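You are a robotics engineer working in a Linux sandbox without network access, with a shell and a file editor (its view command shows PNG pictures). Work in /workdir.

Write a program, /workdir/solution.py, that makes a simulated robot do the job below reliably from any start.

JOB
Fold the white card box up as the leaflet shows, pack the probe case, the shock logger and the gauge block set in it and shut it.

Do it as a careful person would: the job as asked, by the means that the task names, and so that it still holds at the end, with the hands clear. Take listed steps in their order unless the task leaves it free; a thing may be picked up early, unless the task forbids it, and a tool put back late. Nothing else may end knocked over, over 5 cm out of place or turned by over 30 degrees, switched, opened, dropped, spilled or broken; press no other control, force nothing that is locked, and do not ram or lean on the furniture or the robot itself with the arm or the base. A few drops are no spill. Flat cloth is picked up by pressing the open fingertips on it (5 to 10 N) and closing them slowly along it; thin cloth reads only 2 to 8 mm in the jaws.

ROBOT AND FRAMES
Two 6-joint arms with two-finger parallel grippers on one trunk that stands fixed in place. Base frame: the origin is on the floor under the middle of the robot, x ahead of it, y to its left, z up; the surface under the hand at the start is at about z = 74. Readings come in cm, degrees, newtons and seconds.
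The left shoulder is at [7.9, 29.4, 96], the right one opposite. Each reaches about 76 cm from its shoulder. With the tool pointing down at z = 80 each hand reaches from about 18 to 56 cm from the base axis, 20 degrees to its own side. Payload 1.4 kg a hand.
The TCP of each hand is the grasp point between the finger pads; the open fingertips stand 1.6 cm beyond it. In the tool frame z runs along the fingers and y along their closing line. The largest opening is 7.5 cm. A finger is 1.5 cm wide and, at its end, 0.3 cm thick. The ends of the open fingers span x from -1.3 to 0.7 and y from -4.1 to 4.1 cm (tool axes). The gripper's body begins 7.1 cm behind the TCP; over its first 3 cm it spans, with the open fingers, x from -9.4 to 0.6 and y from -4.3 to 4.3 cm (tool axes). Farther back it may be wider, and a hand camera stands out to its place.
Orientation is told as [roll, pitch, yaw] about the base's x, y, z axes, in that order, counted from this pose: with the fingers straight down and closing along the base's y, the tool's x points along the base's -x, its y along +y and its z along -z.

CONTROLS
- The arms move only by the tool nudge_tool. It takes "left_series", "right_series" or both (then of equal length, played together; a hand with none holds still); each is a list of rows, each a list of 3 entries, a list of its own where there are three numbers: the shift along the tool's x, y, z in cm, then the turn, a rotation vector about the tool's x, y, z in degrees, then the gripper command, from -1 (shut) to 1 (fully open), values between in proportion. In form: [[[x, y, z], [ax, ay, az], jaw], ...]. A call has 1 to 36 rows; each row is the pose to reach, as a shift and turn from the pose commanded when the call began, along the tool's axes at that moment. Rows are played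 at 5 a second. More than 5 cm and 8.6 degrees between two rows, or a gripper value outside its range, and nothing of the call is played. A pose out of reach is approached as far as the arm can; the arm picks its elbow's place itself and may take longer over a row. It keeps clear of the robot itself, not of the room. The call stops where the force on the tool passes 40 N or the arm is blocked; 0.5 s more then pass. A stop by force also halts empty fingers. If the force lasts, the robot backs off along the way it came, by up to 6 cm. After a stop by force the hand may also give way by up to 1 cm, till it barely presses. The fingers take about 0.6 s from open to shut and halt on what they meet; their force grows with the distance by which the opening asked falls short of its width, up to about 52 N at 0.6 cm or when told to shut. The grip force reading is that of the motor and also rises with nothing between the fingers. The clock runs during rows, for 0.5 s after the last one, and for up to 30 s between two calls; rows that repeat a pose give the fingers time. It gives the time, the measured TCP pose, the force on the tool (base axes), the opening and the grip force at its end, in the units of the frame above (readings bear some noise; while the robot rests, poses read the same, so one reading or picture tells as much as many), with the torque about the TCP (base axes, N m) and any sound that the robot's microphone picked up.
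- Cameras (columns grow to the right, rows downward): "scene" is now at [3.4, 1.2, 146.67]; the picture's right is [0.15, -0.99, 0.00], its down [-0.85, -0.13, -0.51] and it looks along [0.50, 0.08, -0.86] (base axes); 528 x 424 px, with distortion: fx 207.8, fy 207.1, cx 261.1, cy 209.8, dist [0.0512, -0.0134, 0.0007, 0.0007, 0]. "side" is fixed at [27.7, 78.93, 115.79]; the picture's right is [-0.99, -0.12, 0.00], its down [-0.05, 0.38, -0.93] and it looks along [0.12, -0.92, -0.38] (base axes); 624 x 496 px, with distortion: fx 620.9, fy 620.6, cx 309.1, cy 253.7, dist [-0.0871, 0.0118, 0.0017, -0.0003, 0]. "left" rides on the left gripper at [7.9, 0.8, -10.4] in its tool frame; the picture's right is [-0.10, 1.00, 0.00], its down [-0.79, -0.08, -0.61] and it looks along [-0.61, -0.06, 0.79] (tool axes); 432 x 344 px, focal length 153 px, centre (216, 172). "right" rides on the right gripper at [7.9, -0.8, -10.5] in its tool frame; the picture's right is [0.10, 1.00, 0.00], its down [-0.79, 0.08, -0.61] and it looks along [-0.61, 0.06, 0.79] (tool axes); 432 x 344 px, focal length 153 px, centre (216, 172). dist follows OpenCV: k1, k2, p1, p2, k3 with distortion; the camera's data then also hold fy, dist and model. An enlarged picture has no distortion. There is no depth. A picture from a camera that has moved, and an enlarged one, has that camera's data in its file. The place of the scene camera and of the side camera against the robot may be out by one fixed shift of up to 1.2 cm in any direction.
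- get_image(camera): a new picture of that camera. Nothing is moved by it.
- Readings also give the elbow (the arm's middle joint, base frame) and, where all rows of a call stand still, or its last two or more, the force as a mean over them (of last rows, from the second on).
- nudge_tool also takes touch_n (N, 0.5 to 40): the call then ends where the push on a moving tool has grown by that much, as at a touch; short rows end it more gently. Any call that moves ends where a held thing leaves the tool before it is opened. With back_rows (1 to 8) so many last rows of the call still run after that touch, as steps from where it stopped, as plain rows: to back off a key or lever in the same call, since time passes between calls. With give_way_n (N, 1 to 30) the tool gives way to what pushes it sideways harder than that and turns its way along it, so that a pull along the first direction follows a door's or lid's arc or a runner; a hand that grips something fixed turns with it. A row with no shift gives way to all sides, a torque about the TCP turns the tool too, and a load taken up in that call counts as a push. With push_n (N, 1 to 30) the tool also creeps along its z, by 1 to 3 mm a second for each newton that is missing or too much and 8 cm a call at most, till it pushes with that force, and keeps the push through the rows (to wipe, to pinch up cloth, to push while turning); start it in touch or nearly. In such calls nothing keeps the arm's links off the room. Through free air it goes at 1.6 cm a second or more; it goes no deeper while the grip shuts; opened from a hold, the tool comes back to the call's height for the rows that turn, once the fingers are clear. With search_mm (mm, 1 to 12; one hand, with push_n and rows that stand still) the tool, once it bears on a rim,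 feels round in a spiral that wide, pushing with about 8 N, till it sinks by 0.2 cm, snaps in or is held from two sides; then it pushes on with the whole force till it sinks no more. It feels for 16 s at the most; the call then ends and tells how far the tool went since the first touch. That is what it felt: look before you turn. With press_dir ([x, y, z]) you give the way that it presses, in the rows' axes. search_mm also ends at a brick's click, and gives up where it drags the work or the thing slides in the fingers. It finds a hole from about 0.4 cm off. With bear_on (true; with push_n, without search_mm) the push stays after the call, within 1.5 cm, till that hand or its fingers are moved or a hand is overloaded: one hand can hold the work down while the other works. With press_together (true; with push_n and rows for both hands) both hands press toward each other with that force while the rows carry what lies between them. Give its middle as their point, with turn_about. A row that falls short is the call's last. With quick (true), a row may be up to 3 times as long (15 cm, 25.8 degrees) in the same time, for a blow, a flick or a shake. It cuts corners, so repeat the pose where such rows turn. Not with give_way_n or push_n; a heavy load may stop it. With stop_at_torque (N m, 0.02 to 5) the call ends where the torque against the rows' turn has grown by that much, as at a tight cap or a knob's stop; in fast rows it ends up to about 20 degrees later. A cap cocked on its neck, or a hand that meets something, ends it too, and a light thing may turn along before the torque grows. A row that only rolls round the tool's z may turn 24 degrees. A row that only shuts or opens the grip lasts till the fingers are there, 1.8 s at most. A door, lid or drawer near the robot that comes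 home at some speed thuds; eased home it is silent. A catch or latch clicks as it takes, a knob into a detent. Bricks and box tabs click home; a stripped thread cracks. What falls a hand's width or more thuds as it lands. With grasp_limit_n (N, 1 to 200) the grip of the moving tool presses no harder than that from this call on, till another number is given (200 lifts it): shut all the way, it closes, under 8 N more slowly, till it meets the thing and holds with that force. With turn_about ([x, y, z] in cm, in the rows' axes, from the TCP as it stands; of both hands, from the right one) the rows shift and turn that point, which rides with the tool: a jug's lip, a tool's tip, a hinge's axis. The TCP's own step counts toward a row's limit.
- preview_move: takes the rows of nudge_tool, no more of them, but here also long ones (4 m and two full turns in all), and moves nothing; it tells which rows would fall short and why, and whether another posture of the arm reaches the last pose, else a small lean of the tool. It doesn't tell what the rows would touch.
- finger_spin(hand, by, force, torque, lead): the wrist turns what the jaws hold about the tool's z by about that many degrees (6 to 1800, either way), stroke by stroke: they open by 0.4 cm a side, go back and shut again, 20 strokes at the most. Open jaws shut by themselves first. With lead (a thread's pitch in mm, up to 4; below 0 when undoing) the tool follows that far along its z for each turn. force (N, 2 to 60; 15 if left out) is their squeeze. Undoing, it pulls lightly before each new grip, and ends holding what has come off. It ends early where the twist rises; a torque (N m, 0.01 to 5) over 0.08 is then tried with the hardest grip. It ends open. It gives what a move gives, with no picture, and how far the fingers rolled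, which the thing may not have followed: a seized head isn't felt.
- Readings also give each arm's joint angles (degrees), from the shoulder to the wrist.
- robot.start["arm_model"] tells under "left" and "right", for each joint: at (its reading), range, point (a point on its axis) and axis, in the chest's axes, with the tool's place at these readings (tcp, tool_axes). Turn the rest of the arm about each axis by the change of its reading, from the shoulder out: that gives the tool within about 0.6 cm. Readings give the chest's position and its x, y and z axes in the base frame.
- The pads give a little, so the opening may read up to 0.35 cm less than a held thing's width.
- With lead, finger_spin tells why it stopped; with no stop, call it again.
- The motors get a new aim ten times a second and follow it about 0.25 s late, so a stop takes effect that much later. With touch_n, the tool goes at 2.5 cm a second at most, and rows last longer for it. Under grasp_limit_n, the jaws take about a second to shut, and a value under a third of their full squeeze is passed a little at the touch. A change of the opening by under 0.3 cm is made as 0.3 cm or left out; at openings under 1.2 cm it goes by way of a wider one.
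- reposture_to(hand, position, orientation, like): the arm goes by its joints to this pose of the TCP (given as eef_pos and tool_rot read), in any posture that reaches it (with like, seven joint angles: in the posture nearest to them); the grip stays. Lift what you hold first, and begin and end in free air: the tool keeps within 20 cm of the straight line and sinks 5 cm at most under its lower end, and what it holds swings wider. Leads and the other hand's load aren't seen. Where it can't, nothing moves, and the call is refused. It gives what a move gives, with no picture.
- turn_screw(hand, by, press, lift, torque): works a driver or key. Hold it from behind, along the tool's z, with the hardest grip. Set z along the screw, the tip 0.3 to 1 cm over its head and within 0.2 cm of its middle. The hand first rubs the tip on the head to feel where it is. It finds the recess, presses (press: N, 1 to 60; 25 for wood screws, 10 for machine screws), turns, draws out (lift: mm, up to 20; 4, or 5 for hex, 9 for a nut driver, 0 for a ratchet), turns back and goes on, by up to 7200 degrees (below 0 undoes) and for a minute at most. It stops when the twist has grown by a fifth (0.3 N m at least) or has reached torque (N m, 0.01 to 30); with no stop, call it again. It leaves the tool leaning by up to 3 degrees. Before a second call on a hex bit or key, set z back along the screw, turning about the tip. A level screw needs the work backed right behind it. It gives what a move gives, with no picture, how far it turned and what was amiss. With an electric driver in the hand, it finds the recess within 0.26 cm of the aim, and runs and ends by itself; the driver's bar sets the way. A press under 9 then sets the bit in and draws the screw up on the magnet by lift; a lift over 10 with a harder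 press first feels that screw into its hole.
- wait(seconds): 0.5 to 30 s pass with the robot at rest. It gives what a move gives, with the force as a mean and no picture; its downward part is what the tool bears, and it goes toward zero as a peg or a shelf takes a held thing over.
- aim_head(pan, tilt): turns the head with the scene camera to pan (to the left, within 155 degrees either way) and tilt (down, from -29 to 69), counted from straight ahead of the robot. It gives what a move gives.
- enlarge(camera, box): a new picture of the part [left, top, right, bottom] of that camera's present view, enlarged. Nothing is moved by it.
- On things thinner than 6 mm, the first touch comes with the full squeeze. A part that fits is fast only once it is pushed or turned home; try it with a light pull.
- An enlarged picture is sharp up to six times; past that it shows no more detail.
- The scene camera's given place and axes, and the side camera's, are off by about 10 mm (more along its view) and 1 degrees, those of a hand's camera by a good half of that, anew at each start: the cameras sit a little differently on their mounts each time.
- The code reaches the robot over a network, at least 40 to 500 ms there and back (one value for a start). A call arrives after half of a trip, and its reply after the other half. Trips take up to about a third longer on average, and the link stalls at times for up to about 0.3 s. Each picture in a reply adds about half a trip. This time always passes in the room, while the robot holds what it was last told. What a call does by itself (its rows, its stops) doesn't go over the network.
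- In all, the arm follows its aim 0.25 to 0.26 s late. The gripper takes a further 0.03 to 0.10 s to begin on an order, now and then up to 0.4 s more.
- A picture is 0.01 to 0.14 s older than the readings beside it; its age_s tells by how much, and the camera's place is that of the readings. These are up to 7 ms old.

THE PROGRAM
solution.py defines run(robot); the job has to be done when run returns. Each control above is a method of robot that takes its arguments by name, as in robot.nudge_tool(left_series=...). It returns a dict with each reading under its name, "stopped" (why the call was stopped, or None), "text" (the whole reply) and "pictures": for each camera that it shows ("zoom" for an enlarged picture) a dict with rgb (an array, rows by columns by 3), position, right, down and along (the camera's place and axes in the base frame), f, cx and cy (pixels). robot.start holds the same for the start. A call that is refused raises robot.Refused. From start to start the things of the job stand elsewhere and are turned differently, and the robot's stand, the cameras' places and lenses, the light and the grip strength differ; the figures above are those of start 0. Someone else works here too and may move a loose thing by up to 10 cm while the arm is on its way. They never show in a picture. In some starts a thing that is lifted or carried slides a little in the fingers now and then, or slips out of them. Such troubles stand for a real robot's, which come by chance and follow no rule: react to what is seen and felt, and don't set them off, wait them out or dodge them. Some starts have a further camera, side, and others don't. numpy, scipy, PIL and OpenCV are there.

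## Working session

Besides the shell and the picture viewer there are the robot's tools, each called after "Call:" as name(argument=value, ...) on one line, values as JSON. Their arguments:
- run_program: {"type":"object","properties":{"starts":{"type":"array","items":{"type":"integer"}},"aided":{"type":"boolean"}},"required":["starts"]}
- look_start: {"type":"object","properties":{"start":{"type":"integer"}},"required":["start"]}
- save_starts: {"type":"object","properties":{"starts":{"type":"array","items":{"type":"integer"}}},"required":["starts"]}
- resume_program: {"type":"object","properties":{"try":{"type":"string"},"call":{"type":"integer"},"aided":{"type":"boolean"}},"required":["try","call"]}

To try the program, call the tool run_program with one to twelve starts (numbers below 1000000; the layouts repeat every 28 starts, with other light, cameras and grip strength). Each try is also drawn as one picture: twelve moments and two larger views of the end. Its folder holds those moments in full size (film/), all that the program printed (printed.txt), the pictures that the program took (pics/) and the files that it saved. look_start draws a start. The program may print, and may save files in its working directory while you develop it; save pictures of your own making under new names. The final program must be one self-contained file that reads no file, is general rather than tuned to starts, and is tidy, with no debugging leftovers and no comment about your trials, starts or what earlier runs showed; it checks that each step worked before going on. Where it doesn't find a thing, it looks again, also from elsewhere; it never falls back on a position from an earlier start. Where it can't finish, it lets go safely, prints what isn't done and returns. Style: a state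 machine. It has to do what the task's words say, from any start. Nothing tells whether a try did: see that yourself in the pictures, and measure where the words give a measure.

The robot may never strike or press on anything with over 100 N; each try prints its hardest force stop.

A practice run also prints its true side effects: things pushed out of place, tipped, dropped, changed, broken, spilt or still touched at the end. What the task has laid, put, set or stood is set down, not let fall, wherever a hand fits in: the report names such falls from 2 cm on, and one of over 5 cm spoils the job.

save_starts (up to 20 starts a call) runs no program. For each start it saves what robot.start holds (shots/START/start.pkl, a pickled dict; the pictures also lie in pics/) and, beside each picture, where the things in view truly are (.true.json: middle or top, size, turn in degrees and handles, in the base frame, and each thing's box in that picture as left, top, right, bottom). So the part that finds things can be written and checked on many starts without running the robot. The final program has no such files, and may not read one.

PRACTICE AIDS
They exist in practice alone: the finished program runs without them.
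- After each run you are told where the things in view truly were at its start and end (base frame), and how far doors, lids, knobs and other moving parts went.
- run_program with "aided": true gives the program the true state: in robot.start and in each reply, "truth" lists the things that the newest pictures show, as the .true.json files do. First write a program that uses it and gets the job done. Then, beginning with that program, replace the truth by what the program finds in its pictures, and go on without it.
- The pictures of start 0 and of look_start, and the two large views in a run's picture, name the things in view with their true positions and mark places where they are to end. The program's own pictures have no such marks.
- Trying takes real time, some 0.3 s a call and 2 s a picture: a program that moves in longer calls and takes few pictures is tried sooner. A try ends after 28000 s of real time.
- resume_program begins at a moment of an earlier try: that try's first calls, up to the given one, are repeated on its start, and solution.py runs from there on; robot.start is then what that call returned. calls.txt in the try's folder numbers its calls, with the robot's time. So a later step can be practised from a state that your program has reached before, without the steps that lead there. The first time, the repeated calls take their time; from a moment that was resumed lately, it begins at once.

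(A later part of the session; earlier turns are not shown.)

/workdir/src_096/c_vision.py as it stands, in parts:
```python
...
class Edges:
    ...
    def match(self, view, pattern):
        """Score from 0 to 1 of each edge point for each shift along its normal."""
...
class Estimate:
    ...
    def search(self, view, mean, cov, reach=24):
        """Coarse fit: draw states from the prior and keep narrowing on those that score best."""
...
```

```bash
cd /workdir && grep -l "slipped" runs/09*/log.txt; grep -h TROUBLE runs/09[1-6]*/log.txt | sed -E 's/^[0-9]+ #[0-9]+ //; s/:.*//' | sort | uniq -c | sort -rn; python3 - <<'E'
import glob,re,numpy as np
for f in sorted(glob.glob('/workdir/runs/09[1-6]*/log.txt')):
    seen={}; errs=[]
    for l in open(f):
        m=re.match(r'\s+goods (.*?) \[(.*?)\] (\S+) (\S+) err (.*)',l)
        if m:
            p=np.array(eval(m.group(2))); seen.setdefault(m.group(1),[]).append(p)
    mv={k:round(float(np.linalg.norm(v[-1][:2]-v[0][:2])),1) for k,v in seen.items()}
    # box jumps between looks
    last=None; jumps=[]
    for l in open(f):
        m=re.search(r'look .*box (\S+) (\S+) y(\S+) t\S+ \((\S+) (\S+) (\S+)\)',l)
        if m and max(abs(float(m.group(4))),abs(float(m.group(5))))>3.2: jumps.append(l.split()[1])
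    if max(mv.values(),default=0)>0.5 or jumps: print(f[14:-8],mv,jumps[:5])
E
```

```text
runs/092_start34/log.txt
      7 TROUBLE the lid is not seen to be shut
      3 TROUBLE the probe case is not in its place
      3 TROUBLE the front wall stays down
      2 TROUBLE the lid stands open
      1 TROUBLE the shock logger is not where it was
      1 TROUBLE the probe case slipped from the grip
      1 TROUBLE the probe case is not in the grip
      1 TROUBLE the left hand was held up on its way
      1 TROUBLE the left hand cannot reach [ 41. -35.  81.]
      1 TROUBLE the left hand cannot reach [ 41. -34.  81.]
      1 TROUBLE the inner wall does not stay down
      1 TROUBLE the gauge block set is not in its place
      1 TROUBLE the front ear- springs back
      1 TROUBLE the box is not where it was
      1 TROUBLE the back ear- springs back
      1 TROUBLE a hand was held up on its way back
091_start32 {'gauge block set': 36.0, 'shock logger': 35.1, 'probe case': 35.6} []
091_start47 {'gauge block set': 34.8, 'shock logger': 44.6, 'probe case': 44.5} []
092_start34 {'gauge block set': 29.8, 'shock logger': 24.9, 'probe case': 24.7} ['#610', '#615', '#619', '#628', '#632']
092_start36 {'gauge block set': 19.3, 'shock logger': 26.6, 'probe case': 20.6} []
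092_start39 {'gauge block set': 21.9, 'shock logger': 27.3, 'probe case': 22.8} ['#651', '#655']
092_start52 {'gauge block set': 0.0, 'shock logger': 0.0, 'probe case': 33.5} []
093_start49 {'gauge block set': 0.1, 'shock logger': 28.5, 'probe case': 28.5} []
093_start50 {'gauge block set': 0.0, 'shock logger': 24.7, 'probe case': 22.4} []
093_start51 {'gauge block set': 0.0, 'shock logger': 32.0, 'probe case': 27.2} []
093_start54 {'gauge block set': 0.0, 'shock logger': 41.7, 'probe case': 34.2} []
094_start30 {'gauge block set': 0.0, 'shock logger': 23.9, 'probe case': 28.9} []
094_start35 {'gauge block set': 0.0, 'shock logger': 37.1, 'probe case': 39.2} []
094_start42 {'gauge block set': 2.0, 'shock logger': 25.1, 'probe case': 22.9} ['#556', '#562']
094_start43 {'gauge block set': 0.0, 'shock logger': 36.3, 'probe case': 33.1} []
094_start45 {'gauge block set': 0.0, 'shock logger': 24.7, 'probe case': 25.4} []
094_start48 {'gauge block set': 0.0, 'shock logger': 30.3, 'probe case': 30.5} []
094_start53 {'gauge block set': 0.0, 'shock logger': 43.6, 'probe case': 40.4} []
094_start55 {'gauge block set': 9.6, 'shock logger': 26.6, 'probe case': 33.6} []
095_start57 {'gauge block set': 0.0, 'shock logger': 33.0, 'probe case': 32.5} []
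095_start59 {'gauge block set': 0.0, 'shock logger': 25.7, 'probe case': 30.5} []
095_start60 {'gauge block set': 0.0, 'shock logger': 35.3, 'probe case': 36.8} []
095_start61 {'gauge block set': 0.0, 'shock logger': 28.1, 'probe case': 29.9} []
095_start62 {'gauge block set': 0.0, 'shock logger': 24.9, 'probe case': 25.6} []
095_start63 {'gauge block set': 0.0, 'shock logger': 37.5, 'probe case': 39.4} []
095_start65 {'gauge block set': 0.0, 'shock logger': 35.8, 'probe case': 38.1} []
095_start66 {'gauge block set': 0.0, 'shock logger': 35.5, 'probe case': 35.7} []
095_start69 {'gauge block set': 0.0, 'shock logger': 32.4, 'probe case': 31.6} []
095_start70 {'gauge block set': 0.0, 'shock logger': 26.7, 'probe case': 25.2} ['#487']
095_start74 {'gauge block set': 0.0, 'shock logger': 36.0, 'probe case': 36.1} []
095_start83 {'gauge block set': 0.0, 'shock logger': 25.9, 'probe case': 33.1} []
096_start100 {'gauge block set': 0.1, 'shock logger': 28.2, 'probe case': 26.9} []
096_start101 {'gauge block set': 0.0, 'shock logger': 23.9, 'probe case': 24.8} []
096_start102 {'gauge block set': 0.0, 'shock logger': 36.4, 'probe case': 36.7} []
096_start103 {'gauge block set': 0.0, 'shock logger': 25.0, 'probe case': 27.2} []
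096_start105 {'gauge block set': 0.1, 'shock logger': 28.2, 'probe case': 28.5} []
096_start108 {'gauge block set': 0.0, 'shock logger': 33.4, 'probe case': 34.4} []
096_start84 {'gauge block set': 0.0, 'shock logger': 36.5, 'probe case': 36.6} []
096_start86 {'gauge block set': 0.1, 'shock logger': 23.7, 'probe case': 30.3} []
096_start92 {'gauge block set': 0.0, 'shock logger': 27.4, 'probe case': 23.2} []
096_start95 {'gauge block set': 0.0, 'shock logger': 26.4, 'probe case': 23.6} []
096_start96 {'gauge block set': 0.0, 'shock logger': 44.1, 'probe case': 37.1} []
096_start99 {'gauge block set': 0.0, 'shock logger': 38.8, 'probe case': 35.3} []
```

```bash
cd /workdir && python3 - <<'E'
import glob,re,numpy as np,json
for f in sorted(glob.glob('/workdir/runs/09[3-6]*/log.txt')):
    L=open(f).read().split('\n')
    errs=[]
    for l in L:
        m=re.match(r'\s+goods (.*?) \[(.*?)\] (\S+) (\S+) err \(array\(\[(.*?)\]\)',l)
        if m:
            e=np.linalg.norm(eval('['+m.group(5)+']'))
            if 2.5<e<15: errs.append((m.group(1)[:5],round(float(e),1)))
    none=sum('err None' in l for l in L)
    s=[l for l in L if 'survey' in l][0]; k=[l for l in L if ' look ' in l][0]
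    sv=np.array(re.search(r'\[(.*?)\]',s).group(1).split(),float); b=np.array(re.search(r'box (\S+) (\S+) y(\S+)',k).groups(),float)
    # largest true jump of the box between consecutive looks without a 'place' move
    P=[]; moved=False; J=[]
    for l in L:
        if ' place ' in l: moved=True
        m=re.search(r'#(\d+) look .*box (\S+) (\S+) y',l)
        if m:
            p=np.array(m.groups()[1:],float)
            if P and np.linalg.norm(p-P[-1])>3 and not moved: J.append((m.group(1),round(float(np.linalg.norm(p-P[-1])),1)))
            if P and np.linalg.norm(p-P[-1])>3: moved=False
            P.append(p)
    print(f[14:-8],errs,none,np.round(sv-b,1),J)
E
grep -B8 -A6 "slipped" runs/092_start34/log.txt | sed -E 's/F=[0-9].*//' | cut -c1-200
```

```text
093_start49 [] 0 [-1.   0.6  0. ] []
093_start50 [('probe', 3.8), ('probe', 6.0), ('probe', 2.8)] 0 [-1.6 -0.4  1. ] []
093_start51 [('gauge', 2.6), ('shock', 2.8), ('probe', 2.8), ('probe', 2.5), ('gauge', 2.6), ('shock', 2.8), ('gauge', 2.6), ('gauge', 2.7), ('gauge', 2.7)] 0 [2.7 1.2 2. ] []
093_start54 [('gauge', 2.7), ('shock', 2.7), ('probe', 2.8), ('gauge', 2.7), ('shock', 2.7), ('gauge', 2.7)] 0 [ 1.8 -1.6 -2. ] []
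094_start30 [] 0 [-1.9  0.5  1. ] []
094_start35 [] 0 [1.7 1.4 2. ] []
094_start42 [('probe', 3.1), ('probe', 3.3), ('shock', 6.9), ('shock', 4.1), ('shock', 3.7)] 0 [ 0.3  0.  -1. ] []
094_start43 [('gauge', 2.8), ('shock', 3.1), ('probe', 3.0), ('gauge', 2.8), ('shock', 3.1), ('gauge', 2.8)] 0 [2.7 1.9 1. ] []
094_start45 [('gauge', 2.8), ('probe', 2.6), ('gauge', 2.8), ('gauge', 2.8)] 0 [ 2.1 -0.6  1. ] []
094_start48 [] 0 [0.7 1.5 1. ] []
094_start53 [] 0 [0.3 0.8 0. ] []
094_start55 [('gauge', 11.3), ('shock', 14.1), ('probe', 4.0), ('probe', 4.0)] 1 [0. 1. 1.] []
095_start57 [] 0 [1.2 1.  0. ] []
095_start59 [('gauge', 2.6), ('gauge', 2.6), ('gauge', 2.6)] 0 [-1.3  1.   0. ] []
095_start60 [] 0 [ 0.4  0.3 -1. ] []
095_start61 [] 0 [ 1.9 -0.2  0. ] []
095_start62 [] 0 [ 0.4 -0.7  1. ] []
095_start63 [('gauge', 2.7), ('gauge', 2.7), ('gauge', 2.7)] 0 [-2.7 -0.6 -1. ] []
095_start65 [] 0 [ 0.5 -0.3 -2. ] []
095_start66 [] 0 [-0.4 -0.7  1. ] []
095_start69 [] 0 [0.9 0.1 0. ] []
095_start70 [('probe', 3.0), ('probe', 3.2), ('shock', 3.5), ('shock', 3.8), ('gauge', 3.2), ('gauge', 3.2)] 0 [ 1.5 -1.6 -1. ] []
095_start74 [] 0 [ 2.1 -0.6 -1. ] []
095_start83 [('gauge', 3.2), ('shock', 3.1), ('probe', 3.2), ('gauge', 3.2), ('shock', 3.1), ('gauge', 3.2)] 0 [-2.   2.6  1. ] []
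096_start100 [] 0 [ 1.1 -0.4 -1. ] []
096_start101 [] 0 [ 0.9 -4.2  1. ] []
096_start102 [] 0 [ 0.9  0.2 -1. ] []
096_start103 [] 0 [-0.1  1.8 -1. ] []
096_start105 [] 0 [ 0.6 -0.6  0. ] []
096_start108 [] 0 [ 1.  -0.9  2. ] []
096_start84 [] 0 [ 0.1 -2.1 -1. ] []
096_start86 [] 0 [ 0.1  0.9 -2. ] []
096_start92 [('gauge', 2.9), ('shock', 3.3), ('probe', 3.1), ('gauge', 2.9), ('shock', 3.3), ('gauge', 2.9)] 0 [2.2 2.1 1. ] []
096_start95 [] 0 [-1.2 -1.2  1. ] []
096_start96 [] 0 [ 0.5 -0.4 -1. ] []
096_start99 [] 0 [0.3 0.3 1. ] []
== checkpoint pack call 478 t 1112 real 2855
   goods gauge block set [53.2, 13.1, 75.3] -87.0 0 err (array([-0.9, -0.5]), -2)
   goods shock logger [37.8, 12.8, 75.4] -85.0 0 err (array([-0.7, -0.6]), -2)
   goods probe case [45.5, 13.0, 75.4] -92.0 0 err (array([-0.7, -0.5]), -3)
1123 #480 lag [ 0.1  0.7 -0.7  0.5 -0.3 -0.1]
   goods probe case [45.5, 13.0, 75.4] -92.0 0 err (array([ 0.3, -0.1]), 0)
   goods probe case [45.5, 13.0, 75.4] -92.0 0 err (array([ 0.3, -0.3]), 0)
   >> #490 stopped in row 7 (left hand): the held thing left the tool; the commanded pose is now the measured one
1137 #492 TROUBLE the probe case slipped from the grip: l [16.8 -6.2  4. ] [16.8 -6.2  4. ] w0.0 g26 F[ 0  0 -1]  
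1146 #497 survey [ 40.4 -11.2  92. ] 0.78
1151 #499 look l m0.88 box 41.4 -11.8 y92 t0 (+0.4 +0.0 +0)| 
== again pack
1151 #499 place lid: [ 41.8 -11.8  91.6] 2.3 -> [ 40. -12.  90.] 0.6
   goods gauge block set [53.2, 13.1, 75.3] -87.0 0 err (array([-1.2, -0.7]), -2)
   goods shock logger [37.8, 12.8, 75.4] -85.0 0 err (array([-0.9, -0.7]), -1)
```

```bash
cd /workdir && sed -n '/slipped/,/checkpoint shut/p' runs/092_start34/log.txt | sed -E 's/F=[0-9].*//' | cut -c1-170 | head -50; echo; sed -n '/checkpoint pack/,/checkpoint shut/p' runs/094_start42/log.txt | sed -E 's/F=[0-9].*//' | cut -c1-170 | head -50; head -8 runs/096_start101/log.txt | cut -c1-200
```

```text
1137 #492 TROUBLE the probe case slipped from the grip: l [16.8 -6.2  4. ] [16.8 -6.2  4. ] w0.0 g26 F[ 0  0 -1]  
1146 #497 survey [ 40.4 -11.2  92. ] 0.78
1151 #499 look l m0.88 box 41.4 -11.8 y92 t0 (+0.4 +0.0 +0)| 
== again pack
1151 #499 place lid: [ 41.8 -11.8  91.6] 2.3 -> [ 40. -12.  90.] 0.6
   goods gauge block set [53.2, 13.1, 75.3] -87.0 0 err (array([-1.2, -0.7]), -2)
   goods shock logger [37.8, 12.8, 75.4] -85.0 0 err (array([-0.9, -0.7]), -1)
   goods probe case [46.2, 5.3, 75.9] -87.0 5 err (array([-0.4, -0.4]), 3)
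   goods probe case [46.2, 5.3, 75.9] -87.0 5 err (array([ 0.4, -0.3]), -1)
   goods probe case [46.2, 5.3, 75.9] -87.0 5 err (array([ 0.4, -0.3]), -1)
1160 #507 lag [-0.  -0.1  0.7 -0.5  0.1  0.2]
1169 #511 lag [ 0.1  1.3 -4.   1.5  0.2  0.4]
1170 #513 look l m0.81 box 41.4 -11.8 y92 t0 (+0.6 -0.0 -1)| 
1174 #515 put: l [-0.7 -7.7  0.7] [-0.7 -4.3  0.8] w3.4 g36 F[-5 -6  0]  
1177 #517 look l m0.89 box 41.7 -11.7 y91 t0 (+0.6 -0.0 +0)| 
   goods probe case [47.0, -11.6, 75.3] -90.0 0 err (array([ 0.4, -1.3]), 0)
== again pack
   goods gauge block set [53.2, 13.1, 75.3] -87.0 0 err (array([-1.2, -0.7]), -2)
   goods shock logger [37.8, 12.8, 75.4] -85.0 0 err (array([-0.9, -0.7]), -1)
   goods probe case [47.0, -11.6, 75.3] -90.0 0 err (array([-1.2, 16.5]), 6)
1181 #520 lag [-0.3 -0.1 -0.5  1.8  0.2 -0.3]
   goods shock logger [37.8, 12.8, 75.4] -85.0 0 err (array([0.5, 0. ]), 0)
1185 #524 lag [-0.4  0.7 -0.1 -0.3  0.  -0.4]
   goods shock logger [37.8, 12.8, 75.4] -85.0 0 err (array([0.5, 0. ]), 0)
1199 #533 lag [ 0.   0.2 -0.8 -0.1  0.3  0.2]
1200 #535 look l m0.86 box 41.7 -11.7 y91 t0 (+0.7 -0.0 +0)| 
1203 #537 put: l [-0.1 -3.4  1.2] [-0.1  0.8  1.2] w4.1 g35 F[3 4 2]  
1206 #539 look l m0.87 box 41.7 -11.7 y91 t0 (+0.6 -0.0 +0)| 
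   goods shock logger [42.3, -11.7, 75.3] -90.0 0 err (array([ 0.5, -0.5]), 0)
== again pack
   goods gauge block set [53.2, 13.1, 75.3] -87.0 0 err (array([-1.2, -0.7]), -2)
   goods shock logger [42.3, -11.7, 75.3] -90.0 0 err (array([-5.4, 23.8]), 4)
   goods probe case [47.2, -11.6, 75.3] -91.0 0 err (array([-1.4, 16.5]), 7)
1210 #542 lag [ 0.1 -0.3  0.8 -0.2 -0.2 -0.4]
   goods gauge block set [53.2, 13.1, 75.3] -87.0 0 err (array([ 0.5, -0. ]), 0)
   goods gauge block set [53.2, 13.1, 75.3] -87.0 0 err (array([0.5, 0.1]), -1)
1227 #554 lag [ 0.3  0.4 -1.6  0.2  0.4  0.1]
1228 #556 look l m0.82 box 41.7 -11.7 y91 t0 (+0.6 -0.0 +0)| 
1232 #558 put: l [-0.2  2.1  1.1] [-0.2  6.6  1.1] w4.5 g36 F[ 1 -1  2]  
1234 #560 look l m0.90 box 41.5 -11.6 y91 t0 (+0.6 -0.0 +1)| 
   goods gauge block set [36.6, -11.6, 75.2] -89.0 0 err (array([ 0.4, -0.7]), -2)
== checkpoint shut call 561 t 1234 real 3161

== checkpoint pack call 538 t 1329 real 1809
   goods gauge block set [38.3, 13.3, 75.3] 87.0 0 err (array([0.3, 0.3]), -1)
   goods shock logger [53.6, 11.9, 75.4] 89.0 0 err (array([0.3, 0.2]), -2)
   goods probe case [46.0, 12.6, 75.4] 82.0 0 err (array([0.3, 0.3]), -2)
1335 #540 lag [-0.2  0.7  0.1 -0.  -0.5 -0.3]
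   goods probe case [46.0, 12.6, 75.4] 82.0 0 err (array([ 0.8, -3. ]), -4)
   goods probe case [46.0, 12.6, 75.4] 82.0 0 err (array([ 0.7, -3.2]), -4)
1351 #552 lag [-0.1 -3.4  2.1 -2.3  0.3  0.2]
1356 #556 look l m0.80 twice box 40.4 -9.4 y92 t0 (+1.5 -3.9 -4)| 
1361 #558 put: l [-5.  -8.   1.8] [-4.8 -4.6  1.6] w3.4 g34 F[1 2 0]  
1365 #560 lag [-0.1  4.5 -5.1  3.7 -0.3 -0. ]
1366 #562 look l m0.92 box 40.6 -9.4 y91 t0 (+1.4 -3.8 -4)| 
1366 #563 berth 0.83 0.00
== again pack
   goods gauge block set [38.3, 13.3, 75.3] 87.0 0 err (array([0.3, 0.3]), -1)
   goods shock logger [53.6, 11.9, 75.4] 89.0 0 err (array([0.3, 0.2]), -2)
   goods probe case [46.6, -10.3, 75.3] 91.0 0 err (array([-0.3, 23.2]), -11)
   goods shock logger [53.6, 11.9, 75.4] 89.0 0 err (array([ 4. , -5.6]), -7)
1373 #568 lag [ 0.  -0.7  2.7 -2.3 -0.1 -0.1]
   goods shock logger [53.6, 11.9, 75.4] 89.0 0 err (array([ 2.1, -3.5]), -7)
   goods shock logger [53.6, 11.9, 75.4] 89.0 0 err (array([ 1.8, -3.2]), -7)
1390 #580 lag [-0.1  0.6 -0.8  0.4  0.   0.2]
1391 #582 look l m0.95 box 40.6 -9.4 y91 t0 (+0.4 -2.7 -4)| 
1395 #584 put: l [-3.2 -2.8  1.5] [-2.9  1.3  1.5] w4.1 g35 F[4 6 4]  
1399 #587 look l m0.88 box 40.6 -9.4 y91 t0 (+0.3 -2.5 -3)| 
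1399 #588 berth 0.82 0.00
== again pack
   goods gauge block set [36.3, 13.6, 75.3] 70.0 0 err (array([ 2.3, -0. ]), 16)
   goods shock logger [41.3, -10.0, 75.3] 92.0 0 err (array([12.6, 22.1]), -5)
   goods probe case [46.6, -10.3, 75.3] 91.0 0 err (array([-0.3, 23.2]), -11)
1403 #590 lag [-0.4 -0.6  0.8  0.  -0.6 -0.4]
   goods gauge block set [36.3, 13.6, 75.3] 70.0 0 err (array([ 1. , -2.1]), -4)
   goods gauge block set [36.3, 13.6, 75.3] 70.0 0 err (array([ 0.6, -2.3]), -5)
1420 #602 lag [-0.1  0.1 -0.7 -0.2  0.1  0.2]
1421 #604 look l m0.80 box 40.6 -9.4 y91 t0 (+0.1 -2.5 -4)| 
1425 #606 put: l [-2.4  2.6  1.3] [-2.1  7.2  1.3] w4.6 g34 F[-1  0  2]  
1429 #609 look l m0.88 box 40.5 -9.4 y92 t0 (+0.0 -2.5 -4)| 
1429 #610 berth 0.83 0.00
== checkpoint shut call 610 t 1429 real 1890
== checkpoint find_blank call 0 t 0 real 0
4 #4 survey [ 44.4 -23.6  80. ] 0.61
10 #7 lag [-0.2 -1.   0.6 -0.4 -0.   0.2]
11 #10 look r m0.98 box 43.5 -19.4 y79 t0 (+0.2 -0.2 +0)| 
21 #16 look l m0.94 twice box 43.5 -19.4 y79 t0 (-0.4 +0.3 +2)| 
== checkpoint fold_sides call 16 t 21 real 19
21 #16 place side+: [ 43.1 -19.1  81.1] 2.1 -> [ 42.   -18.    81.09] 2.1
21 #16 place side-: [ 43.1 -19.1  81.1] 2.1 -> [ 42.   -18.    81.09] 2.1
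```

```bash
cd /workdir && ls && cat dev/build.sh && wc -l src/*.py && grep -n "DBG" src/*.py | wc -l && diff -r src src_096 && echo same
```

```text
__pycache__
dev
pics
runs
shots
solution.py
src
src_080
src_083
src_086
src_091
src_092
src_094
src_096
start0
#!/bin/bash
# usage: build.sh [run_dir_prefix tag]
cd /workdir
cat src/[a-x]_*.py dev/x.py /tmp/e.py > solution.py
if [ -n "$1" ]; then R=$(ls -d runs/$1* | head -1); echo "CK='$(cat $R/ck_$2.b64)'" >> solution.py; echo $R $(grep "== checkpoint $2 " $R/log.txt); else echo "CK=None" >> solution.py; fi
python3 -m py_compile solution.py
   165 src/a_geom.py
   150 src/b_blank.py
   347 src/c_vision.py
   169 src/c_world.py
   343 src/d_rig.py
   340 src/e_fold.py
   274 src/f_lid.py
   146 src/g_place.py
   318 src/h_job.py
  2252 total
24
same
```

```bash
cd /workdir && cat src/a_geom.py src/b_blank.py
```

```text
import copy
import itertools
import re

import cv2
import numpy as np
from scipy.optimize import least_squares
from scipy.spatial import ConvexHull
from scipy.spatial.transform import Rotation

UP = np.array([0.0, 0.0, 1.0])
TOOL_DOWN = np.diag([-1.0, 1.0, -1.0])
TABLE = 74.0
TIP = np.array([0.0, 0.0, 1.6])
OPEN = 7.5


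class Trouble(Exception):
    """A step did not work."""


# ---------------------------------------------------------------- geometry

def vec(*values):
    return np.array(values, float)


def unit(v):
    v = np.asarray(v, float)
    return v / np.linalg.norm(v)


def sind(a):
    return np.sin(np.radians(a))


def cosd(a):
    return np.cos(np.radians(a))


def wrap(a):
    return (a + 180.0) % 360.0 - 180.0


def rot(axis, degrees):
    x, y, z = unit(axis)
    k = np.array([[0, -z, y], [z, 0, -x], [-y, x, 0]])
    return np.eye(3) + sind(degrees) * k + (1 - cosd(degrees)) * k @ k


def rotvec(matrix):
    return Rotation.from_matrix(matrix).as_rotvec(degrees=True)


def rigid(turn=None, shift=(0, 0, 0)):
    pose = np.eye(4)
    if turn is not None:
        pose[:3, :3] = turn
    pose[:3, 3] = shift
    return pose


def turn_about(point, axis, degrees):
    turn = rot(axis, degrees)
    return rigid(turn, np.asarray(point, float) - turn @ point)


def inverse(pose):
    return rigid(pose[:3, :3].T, -pose[:3, :3].T @ pose[:3, 3])


def apply(pose, points):
    return np.asarray(points, float) @ pose[:3, :3].T + pose[:3, 3]


def planar(x, y, z, yaw):
    return rigid(rot(UP, yaw), (x, y, z))


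def raised(pose, height):
    return rigid(None, height * UP) @ pose


def heading(azimuth):
    return vec(cosd(azimuth), sind(azimuth), 0)


def azimuth_of(way):
    return np.degrees(np.arctan2(way[1], way[0]))


def aim(tip, z, x, point=TIP):
    """Tool pose with `point` at `tip`, the fingers along z and the camera toward x."""
    z = unit(z)
    x = unit(np.asarray(x, float) - z * (z @ x))
    turn = np.array([x, np.cross(z, x), z]).T
    return rigid(turn, np.asarray(tip, float) - turn @ point)


def leaning(tip, azimuth, lean, camera):
    """Tool pose whose body leans toward `azimuth`, with its camera toward the azimuth `camera`."""
    turn = rot(heading(azimuth + 90), lean)
    return aim(tip, turn @ -UP, turn @ heading(camera))


def blend(a, b, share):
    turn = Rotation.from_rotvec(share * rotvec(a[:3, :3].T @ b[:3, :3]), degrees=True)
    return rigid(a[:3, :3] @ turn.as_matrix(), a[:3, 3] + share * (b[:3, 3] - a[:3, 3]))


def gap(a, b):
    """Distance (cm) and angle (degrees) between two poses."""
    return np.linalg.norm(a[:3, 3] - b[:3, 3]), np.linalg.norm(rotvec(a[:3, :3].T @ b[:3, :3]))


def from_reading(position, rpy):
    return rigid(Rotation.from_euler("xyz", rpy, degrees=True).as_matrix() @ TOOL_DOWN, position)


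class Chain:
    """Kinematics of one arm, from the model that the robot gives."""

    JOINTS = [0, 1, 3, 4, 5, 6]

    def __init__(self, model, chest):
        self.zero = np.array(model["at"])[self.JOINTS]
        self.limits = np.array(model["range"])[self.JOINTS]
        self.points = apply(chest, np.array(model["point"])[self.JOINTS])
        self.axes = np.array([chest[:3, :3] @ unit(model["axis"][j]) for j in self.JOINTS])
        u, _, v = np.linalg.svd(np.array(model["tool_axes"]).T)
        self.tool = chest @ rigid(u @ v, model["tcp"])

    def forward(self, q):
        """Tool pose, and a point and the direction of each joint's axis."""
        pose, points, axes = np.eye(4), [], []
        for point, axis, angle in zip(self.points, self.axes, q - self.zero):
            points.append(apply(pose, point))
            axes.append(pose[:3, :3] @ axis)
            pose = pose @ turn_about(point, axis, angle)
        return pose @ self.tool, np.array(points), np.array(axes)

    def solve(self, goal, q, limited=True):
        """Joint angles for a tool pose, and by how much (cm) they miss it."""
        q = np.array(q, float)
        for _ in range(40):
            pose, points, axes = self.forward(q)
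            error = np.r_[goal[:3, 3] - pose[:3, 3],
                          20 * np.radians(rotvec(goal[:3, :3] @ pose[:3, :3].T))]
            if error @ error < 1e-4:
                break
            jac = np.vstack([np.cross(axes, pose[:3, 3] - points).T, 20 * axes.T])
            step = np.degrees(jac.T @ np.linalg.solve(jac @ jac.T + 0.5 * np.eye(6), error))
            moved = q + step * min(1.0, 25 / np.abs(step).max())
            moved = np.clip(moved, *self.limits.T) if limited else moved
            if np.abs(moved - q).max() < 1e-3:
                break
            q = moved
        return q, np.linalg.norm(error)

    def posture(self, goal, q):
        """Like solve, but also tried from the middle of the wrist's range."""
        found = self.solve(goal, q)
        if found[1] < 0.2:
            return found
        return min(found, self.solve(goal, np.r_[self.zero[:3], 45, 90, 0]), key=lambda result: result[1])

# ---------------------------------------------------------------- the card blank
# Box frame: origin under the floor's middle, x toward the front wall, z up.

CARD = 0.3
FLOOR_X, FLOOR_Y = 8.16, 9.15
WALL = 4.9
EAR_X = 7.82
TOP_X, INNER_X, INNER_END = 13.07, 13.76, 18.3
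LID_X, FLAP_X, FLAP_END = -13.06, -28.35, -32.4
WING_Y, WING_END = 8.73, 12.8


def rectangle(x0, x1, y0, y1):
    return [(x0, y0), (x1, y0), (x1, y1), (x0, y1)]


def mirrored(half):
    return half + [(x, -y) for x, y in reversed(half)]


def blank_panels():
    """name: (parent, a point on its crease, the way it extends from there, convex outlines)."""
    tab = [(INNER_END - 0.1, 3.3), (18.6, 3.5), (18.6, 6.5), (INNER_END - 0.1, 6.7)]
    panels = {
        "floor": (None, (0, 0), (1, 0), [rectangle(-FLOOR_X, FLOOR_X, -FLOOR_Y, FLOOR_Y)]),
        "front": ("floor", (FLOOR_X, 0), (1, 0), [rectangle(FLOOR_X, TOP_X, -FLOOR_Y, FLOOR_Y)]),
        "top": ("front", (TOP_X, 0), (1, 0), [rectangle(TOP_X, INNER_X, -8.7, 8.7)]),
        "inner": ("top", (INNER_X, 0), (1, 0),
                  [mirrored([(INNER_X, 8.7), (INNER_END, 8.5)]), tab, [(x, -y) for x, y in tab]]),
        "back": ("floor", (-FLOOR_X, 0), (-1, 0), [rectangle(LID_X, -FLOOR_X, -FLOOR_Y, FLOOR_Y)]),
        "lid": ("back", (LID_X, 0), (-1, 0), [rectangle(FLAP_X, LID_X, -WING_Y, WING_Y)]),
        "flap": ("lid", (FLAP_X, 0), (-1, 0), [mirrored([(FLAP_X, 8.15), (FLAP_END, 7.0)])]),
    }
    rim = FLOOR_Y + WALL
    sided = {
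        "side": ("floor", (0, FLOOR_Y), (0, 1), rectangle(-EAR_X, EAR_X, FLOOR_Y, rim)),
        "front ear": ("side", (EAR_X, 0), (1, 0),
                      [(EAR_X, 9.38), (13.7, 9.38), (13.7, 12.72), (11.6, 13.82), (EAR_X, 13.82)]),
        "back ear": ("side", (-EAR_X, 0), (-1, 0),
                     [(-EAR_X, 9.38), (-13.38, 9.38), (-13.38, 12.78), (-11.35, 13.82), (-EAR_X, 13.82)]),
        "wing": ("lid", (0, WING_Y), (0, 1),
                 [(-13.6, WING_Y), (-13.82, 9.54), (-14.35, 10.36), (-15.25, 11.17), (-16.45, 11.99),
                  (-18.0, WING_END), (-26.0, WING_END), (-27.6, WING_Y)]),
    }
    for mark, s in (("+", 1), ("-", -1)):
        for name, (parent, (px, py), (dx, dy), outline) in sided.items():
            parent += mark if parent == "side" else ""
            panels[name + mark] = (parent, (px, s * py), (dx, s * dy), [[(x, s * y) for x, y in outline]])
    return panels


PANELS = blank_panels()
HINGES = [name for name in PANELS if name != "floor"]
SLOTS = [rectangle(7.22, 7.68, 3.2, 6.8), rectangle(7.22, 7.68, -6.8, -3.2)]


def crease(name):
    """A point on a panel's crease and the axis about which it rises, on the flat blank."""
    _, (px, py), (dx, dy), _ = PANELS[name]
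    return vec(px, py, CARD / 2), vec(dy, -dx, 0)


def lineage(name):
    return [] if name == "floor" else [name] + lineage(PANELS[name][0])


def riders(name):
    return [n for n in HINGES if name in lineage(n)]


def panel_poses(angles):
    """Where each panel of the flat blank has gone in the box frame, for these crease angles."""
    poses = {"floor": np.eye(4)}
    for name in HINGES:
        poses[name] = poses[PANELS[name][0]] @ turn_about(*crease(name), angles[name])
    return poses


class Piece:
    """A convex slab of a panel, as half spaces; its cut faces are dark, its creases white."""

    def __init__(self, panel, outline):
        corners = np.array(outline, float)
        following = np.roll(corners, -1, axis=0)
        if np.sum(corners[:, 0] * following[:, 1] - corners[:, 1] * following[:, 0]) < 0:
            corners = corners[::-1]
            following = np.roll(corners, -1, axis=0)
        self.panel, self.corners, self.following = panel, corners, following
        along = following - corners
        outward = np.c_[along[:, 1], -along[:, 0]] / np.linalg.norm(along, axis=1)[:, None]
        self.normals = np.vstack([np.c_[outward, np.zeros(len(corners))], UP, -UP])
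        self.offsets = np.r_[np.sum(outward * corners, axis=1), CARD, 0.0]
        joints = [n for n in HINGES if panel in (n, PANELS[n][0])]
        folded = [any(np.abs((np.array([a, b]) - PANELS[n][1]) @ PANELS[n][2]).max() < 0.02 for n in joints)
                  for a, b in zip(corners, following)]
        self.white = np.r_[folded, True, True].astype(bool)


PIECES = [Piece(name, outline) for name, (_, _, _, outlines) in PANELS.items() for outline in outlines]
SLOT_PIECES = [Piece("floor", outline) for outline in SLOTS]


def edge_samples(spacing):
    """Points along all outlines on the flat blank: panel, point, direction of the edge."""
    names, points, ways = [], [], []
    for piece in PIECES + SLOT_PIECES:
        for a, b in zip(piece.corners, piece.following):
            count = int(np.linalg.norm(b - a) / spacing)
            for share in (np.arange(count) + 0.5) / max(count, 1):
                names.append(piece.panel)
                points.append(np.r_[a + share * (b - a), CARD])
                ways.append(np.r_[unit(b - a), 0.0])
    return np.array(names), np.array(points), np.array(ways)


# Tones as in View.tone, against white card that faces up.
WOOD_TONE, CUT_TONE = (-0.38, -0.8), (-0.8, -0.8)


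def face_tones(piece, pose):
    """Faces darken as they turn from the lamps, and the outer ones take on the table's colour."""
    rise = piece.normals @ pose[2, :3]
    tones = np.c_[np.interp(rise, (-1, 0, 0.4, 0.85), (-1.2, -0.57, -0.42, 0)), np.interp(rise, (-1, 0, 0.8), (-0.8, -0.15, 0))]
    tones[-1] += np.interp(rise[-1], (-1, 0, 0.6), (0, 1, 0)) * vec(-0.25, -0.3)
    tones[~piece.white] = CUT_TONE
    return tones


def cast(poses, origin, rays):
    """Depth at which each ray meets the card (inf if it does not) and the tone to be seen there."""
    depth, tone = np.full(len(rays), np.inf), np.tile(np.float32(WOOD_TONE), (len(rays), 1))
    rays = rays.astype(np.float32)
    for piece in PIECES:
        pose = poses[piece.panel]
        start = apply(inverse(pose), origin)
        slope = (piece.normals @ pose[:3, :3].T).astype(np.float32) @ rays.T
        slope[slope == 0] = 1e-9
        reach = (piece.offsets - piece.normals @ start).astype(np.float32)[:, None] / slope
        entering = np.where(slope < 0, reach, -np.inf)
        enter = entering.max(axis=0)
        hit = np.flatnonzero((enter < np.where(slope > 0, reach, np.inf).min(axis=0))
                             & (enter > 0) & (enter < depth))
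        depth[hit] = enter[hit]
        tone[hit] = face_tones(piece, pose)[entering[:, hit].argmax(axis=0)]
        if piece.panel == "floor":
            spot = start + enter[hit, None] * (rays[hit] @ pose[:3, :3])
            for slot in SLOT_PIECES:
                tone[hit[np.all(spot @ slot.normals[:-2].T < slot.offsets[:-2], axis=1)]] = CUT_TONE
    return depth, tone
```

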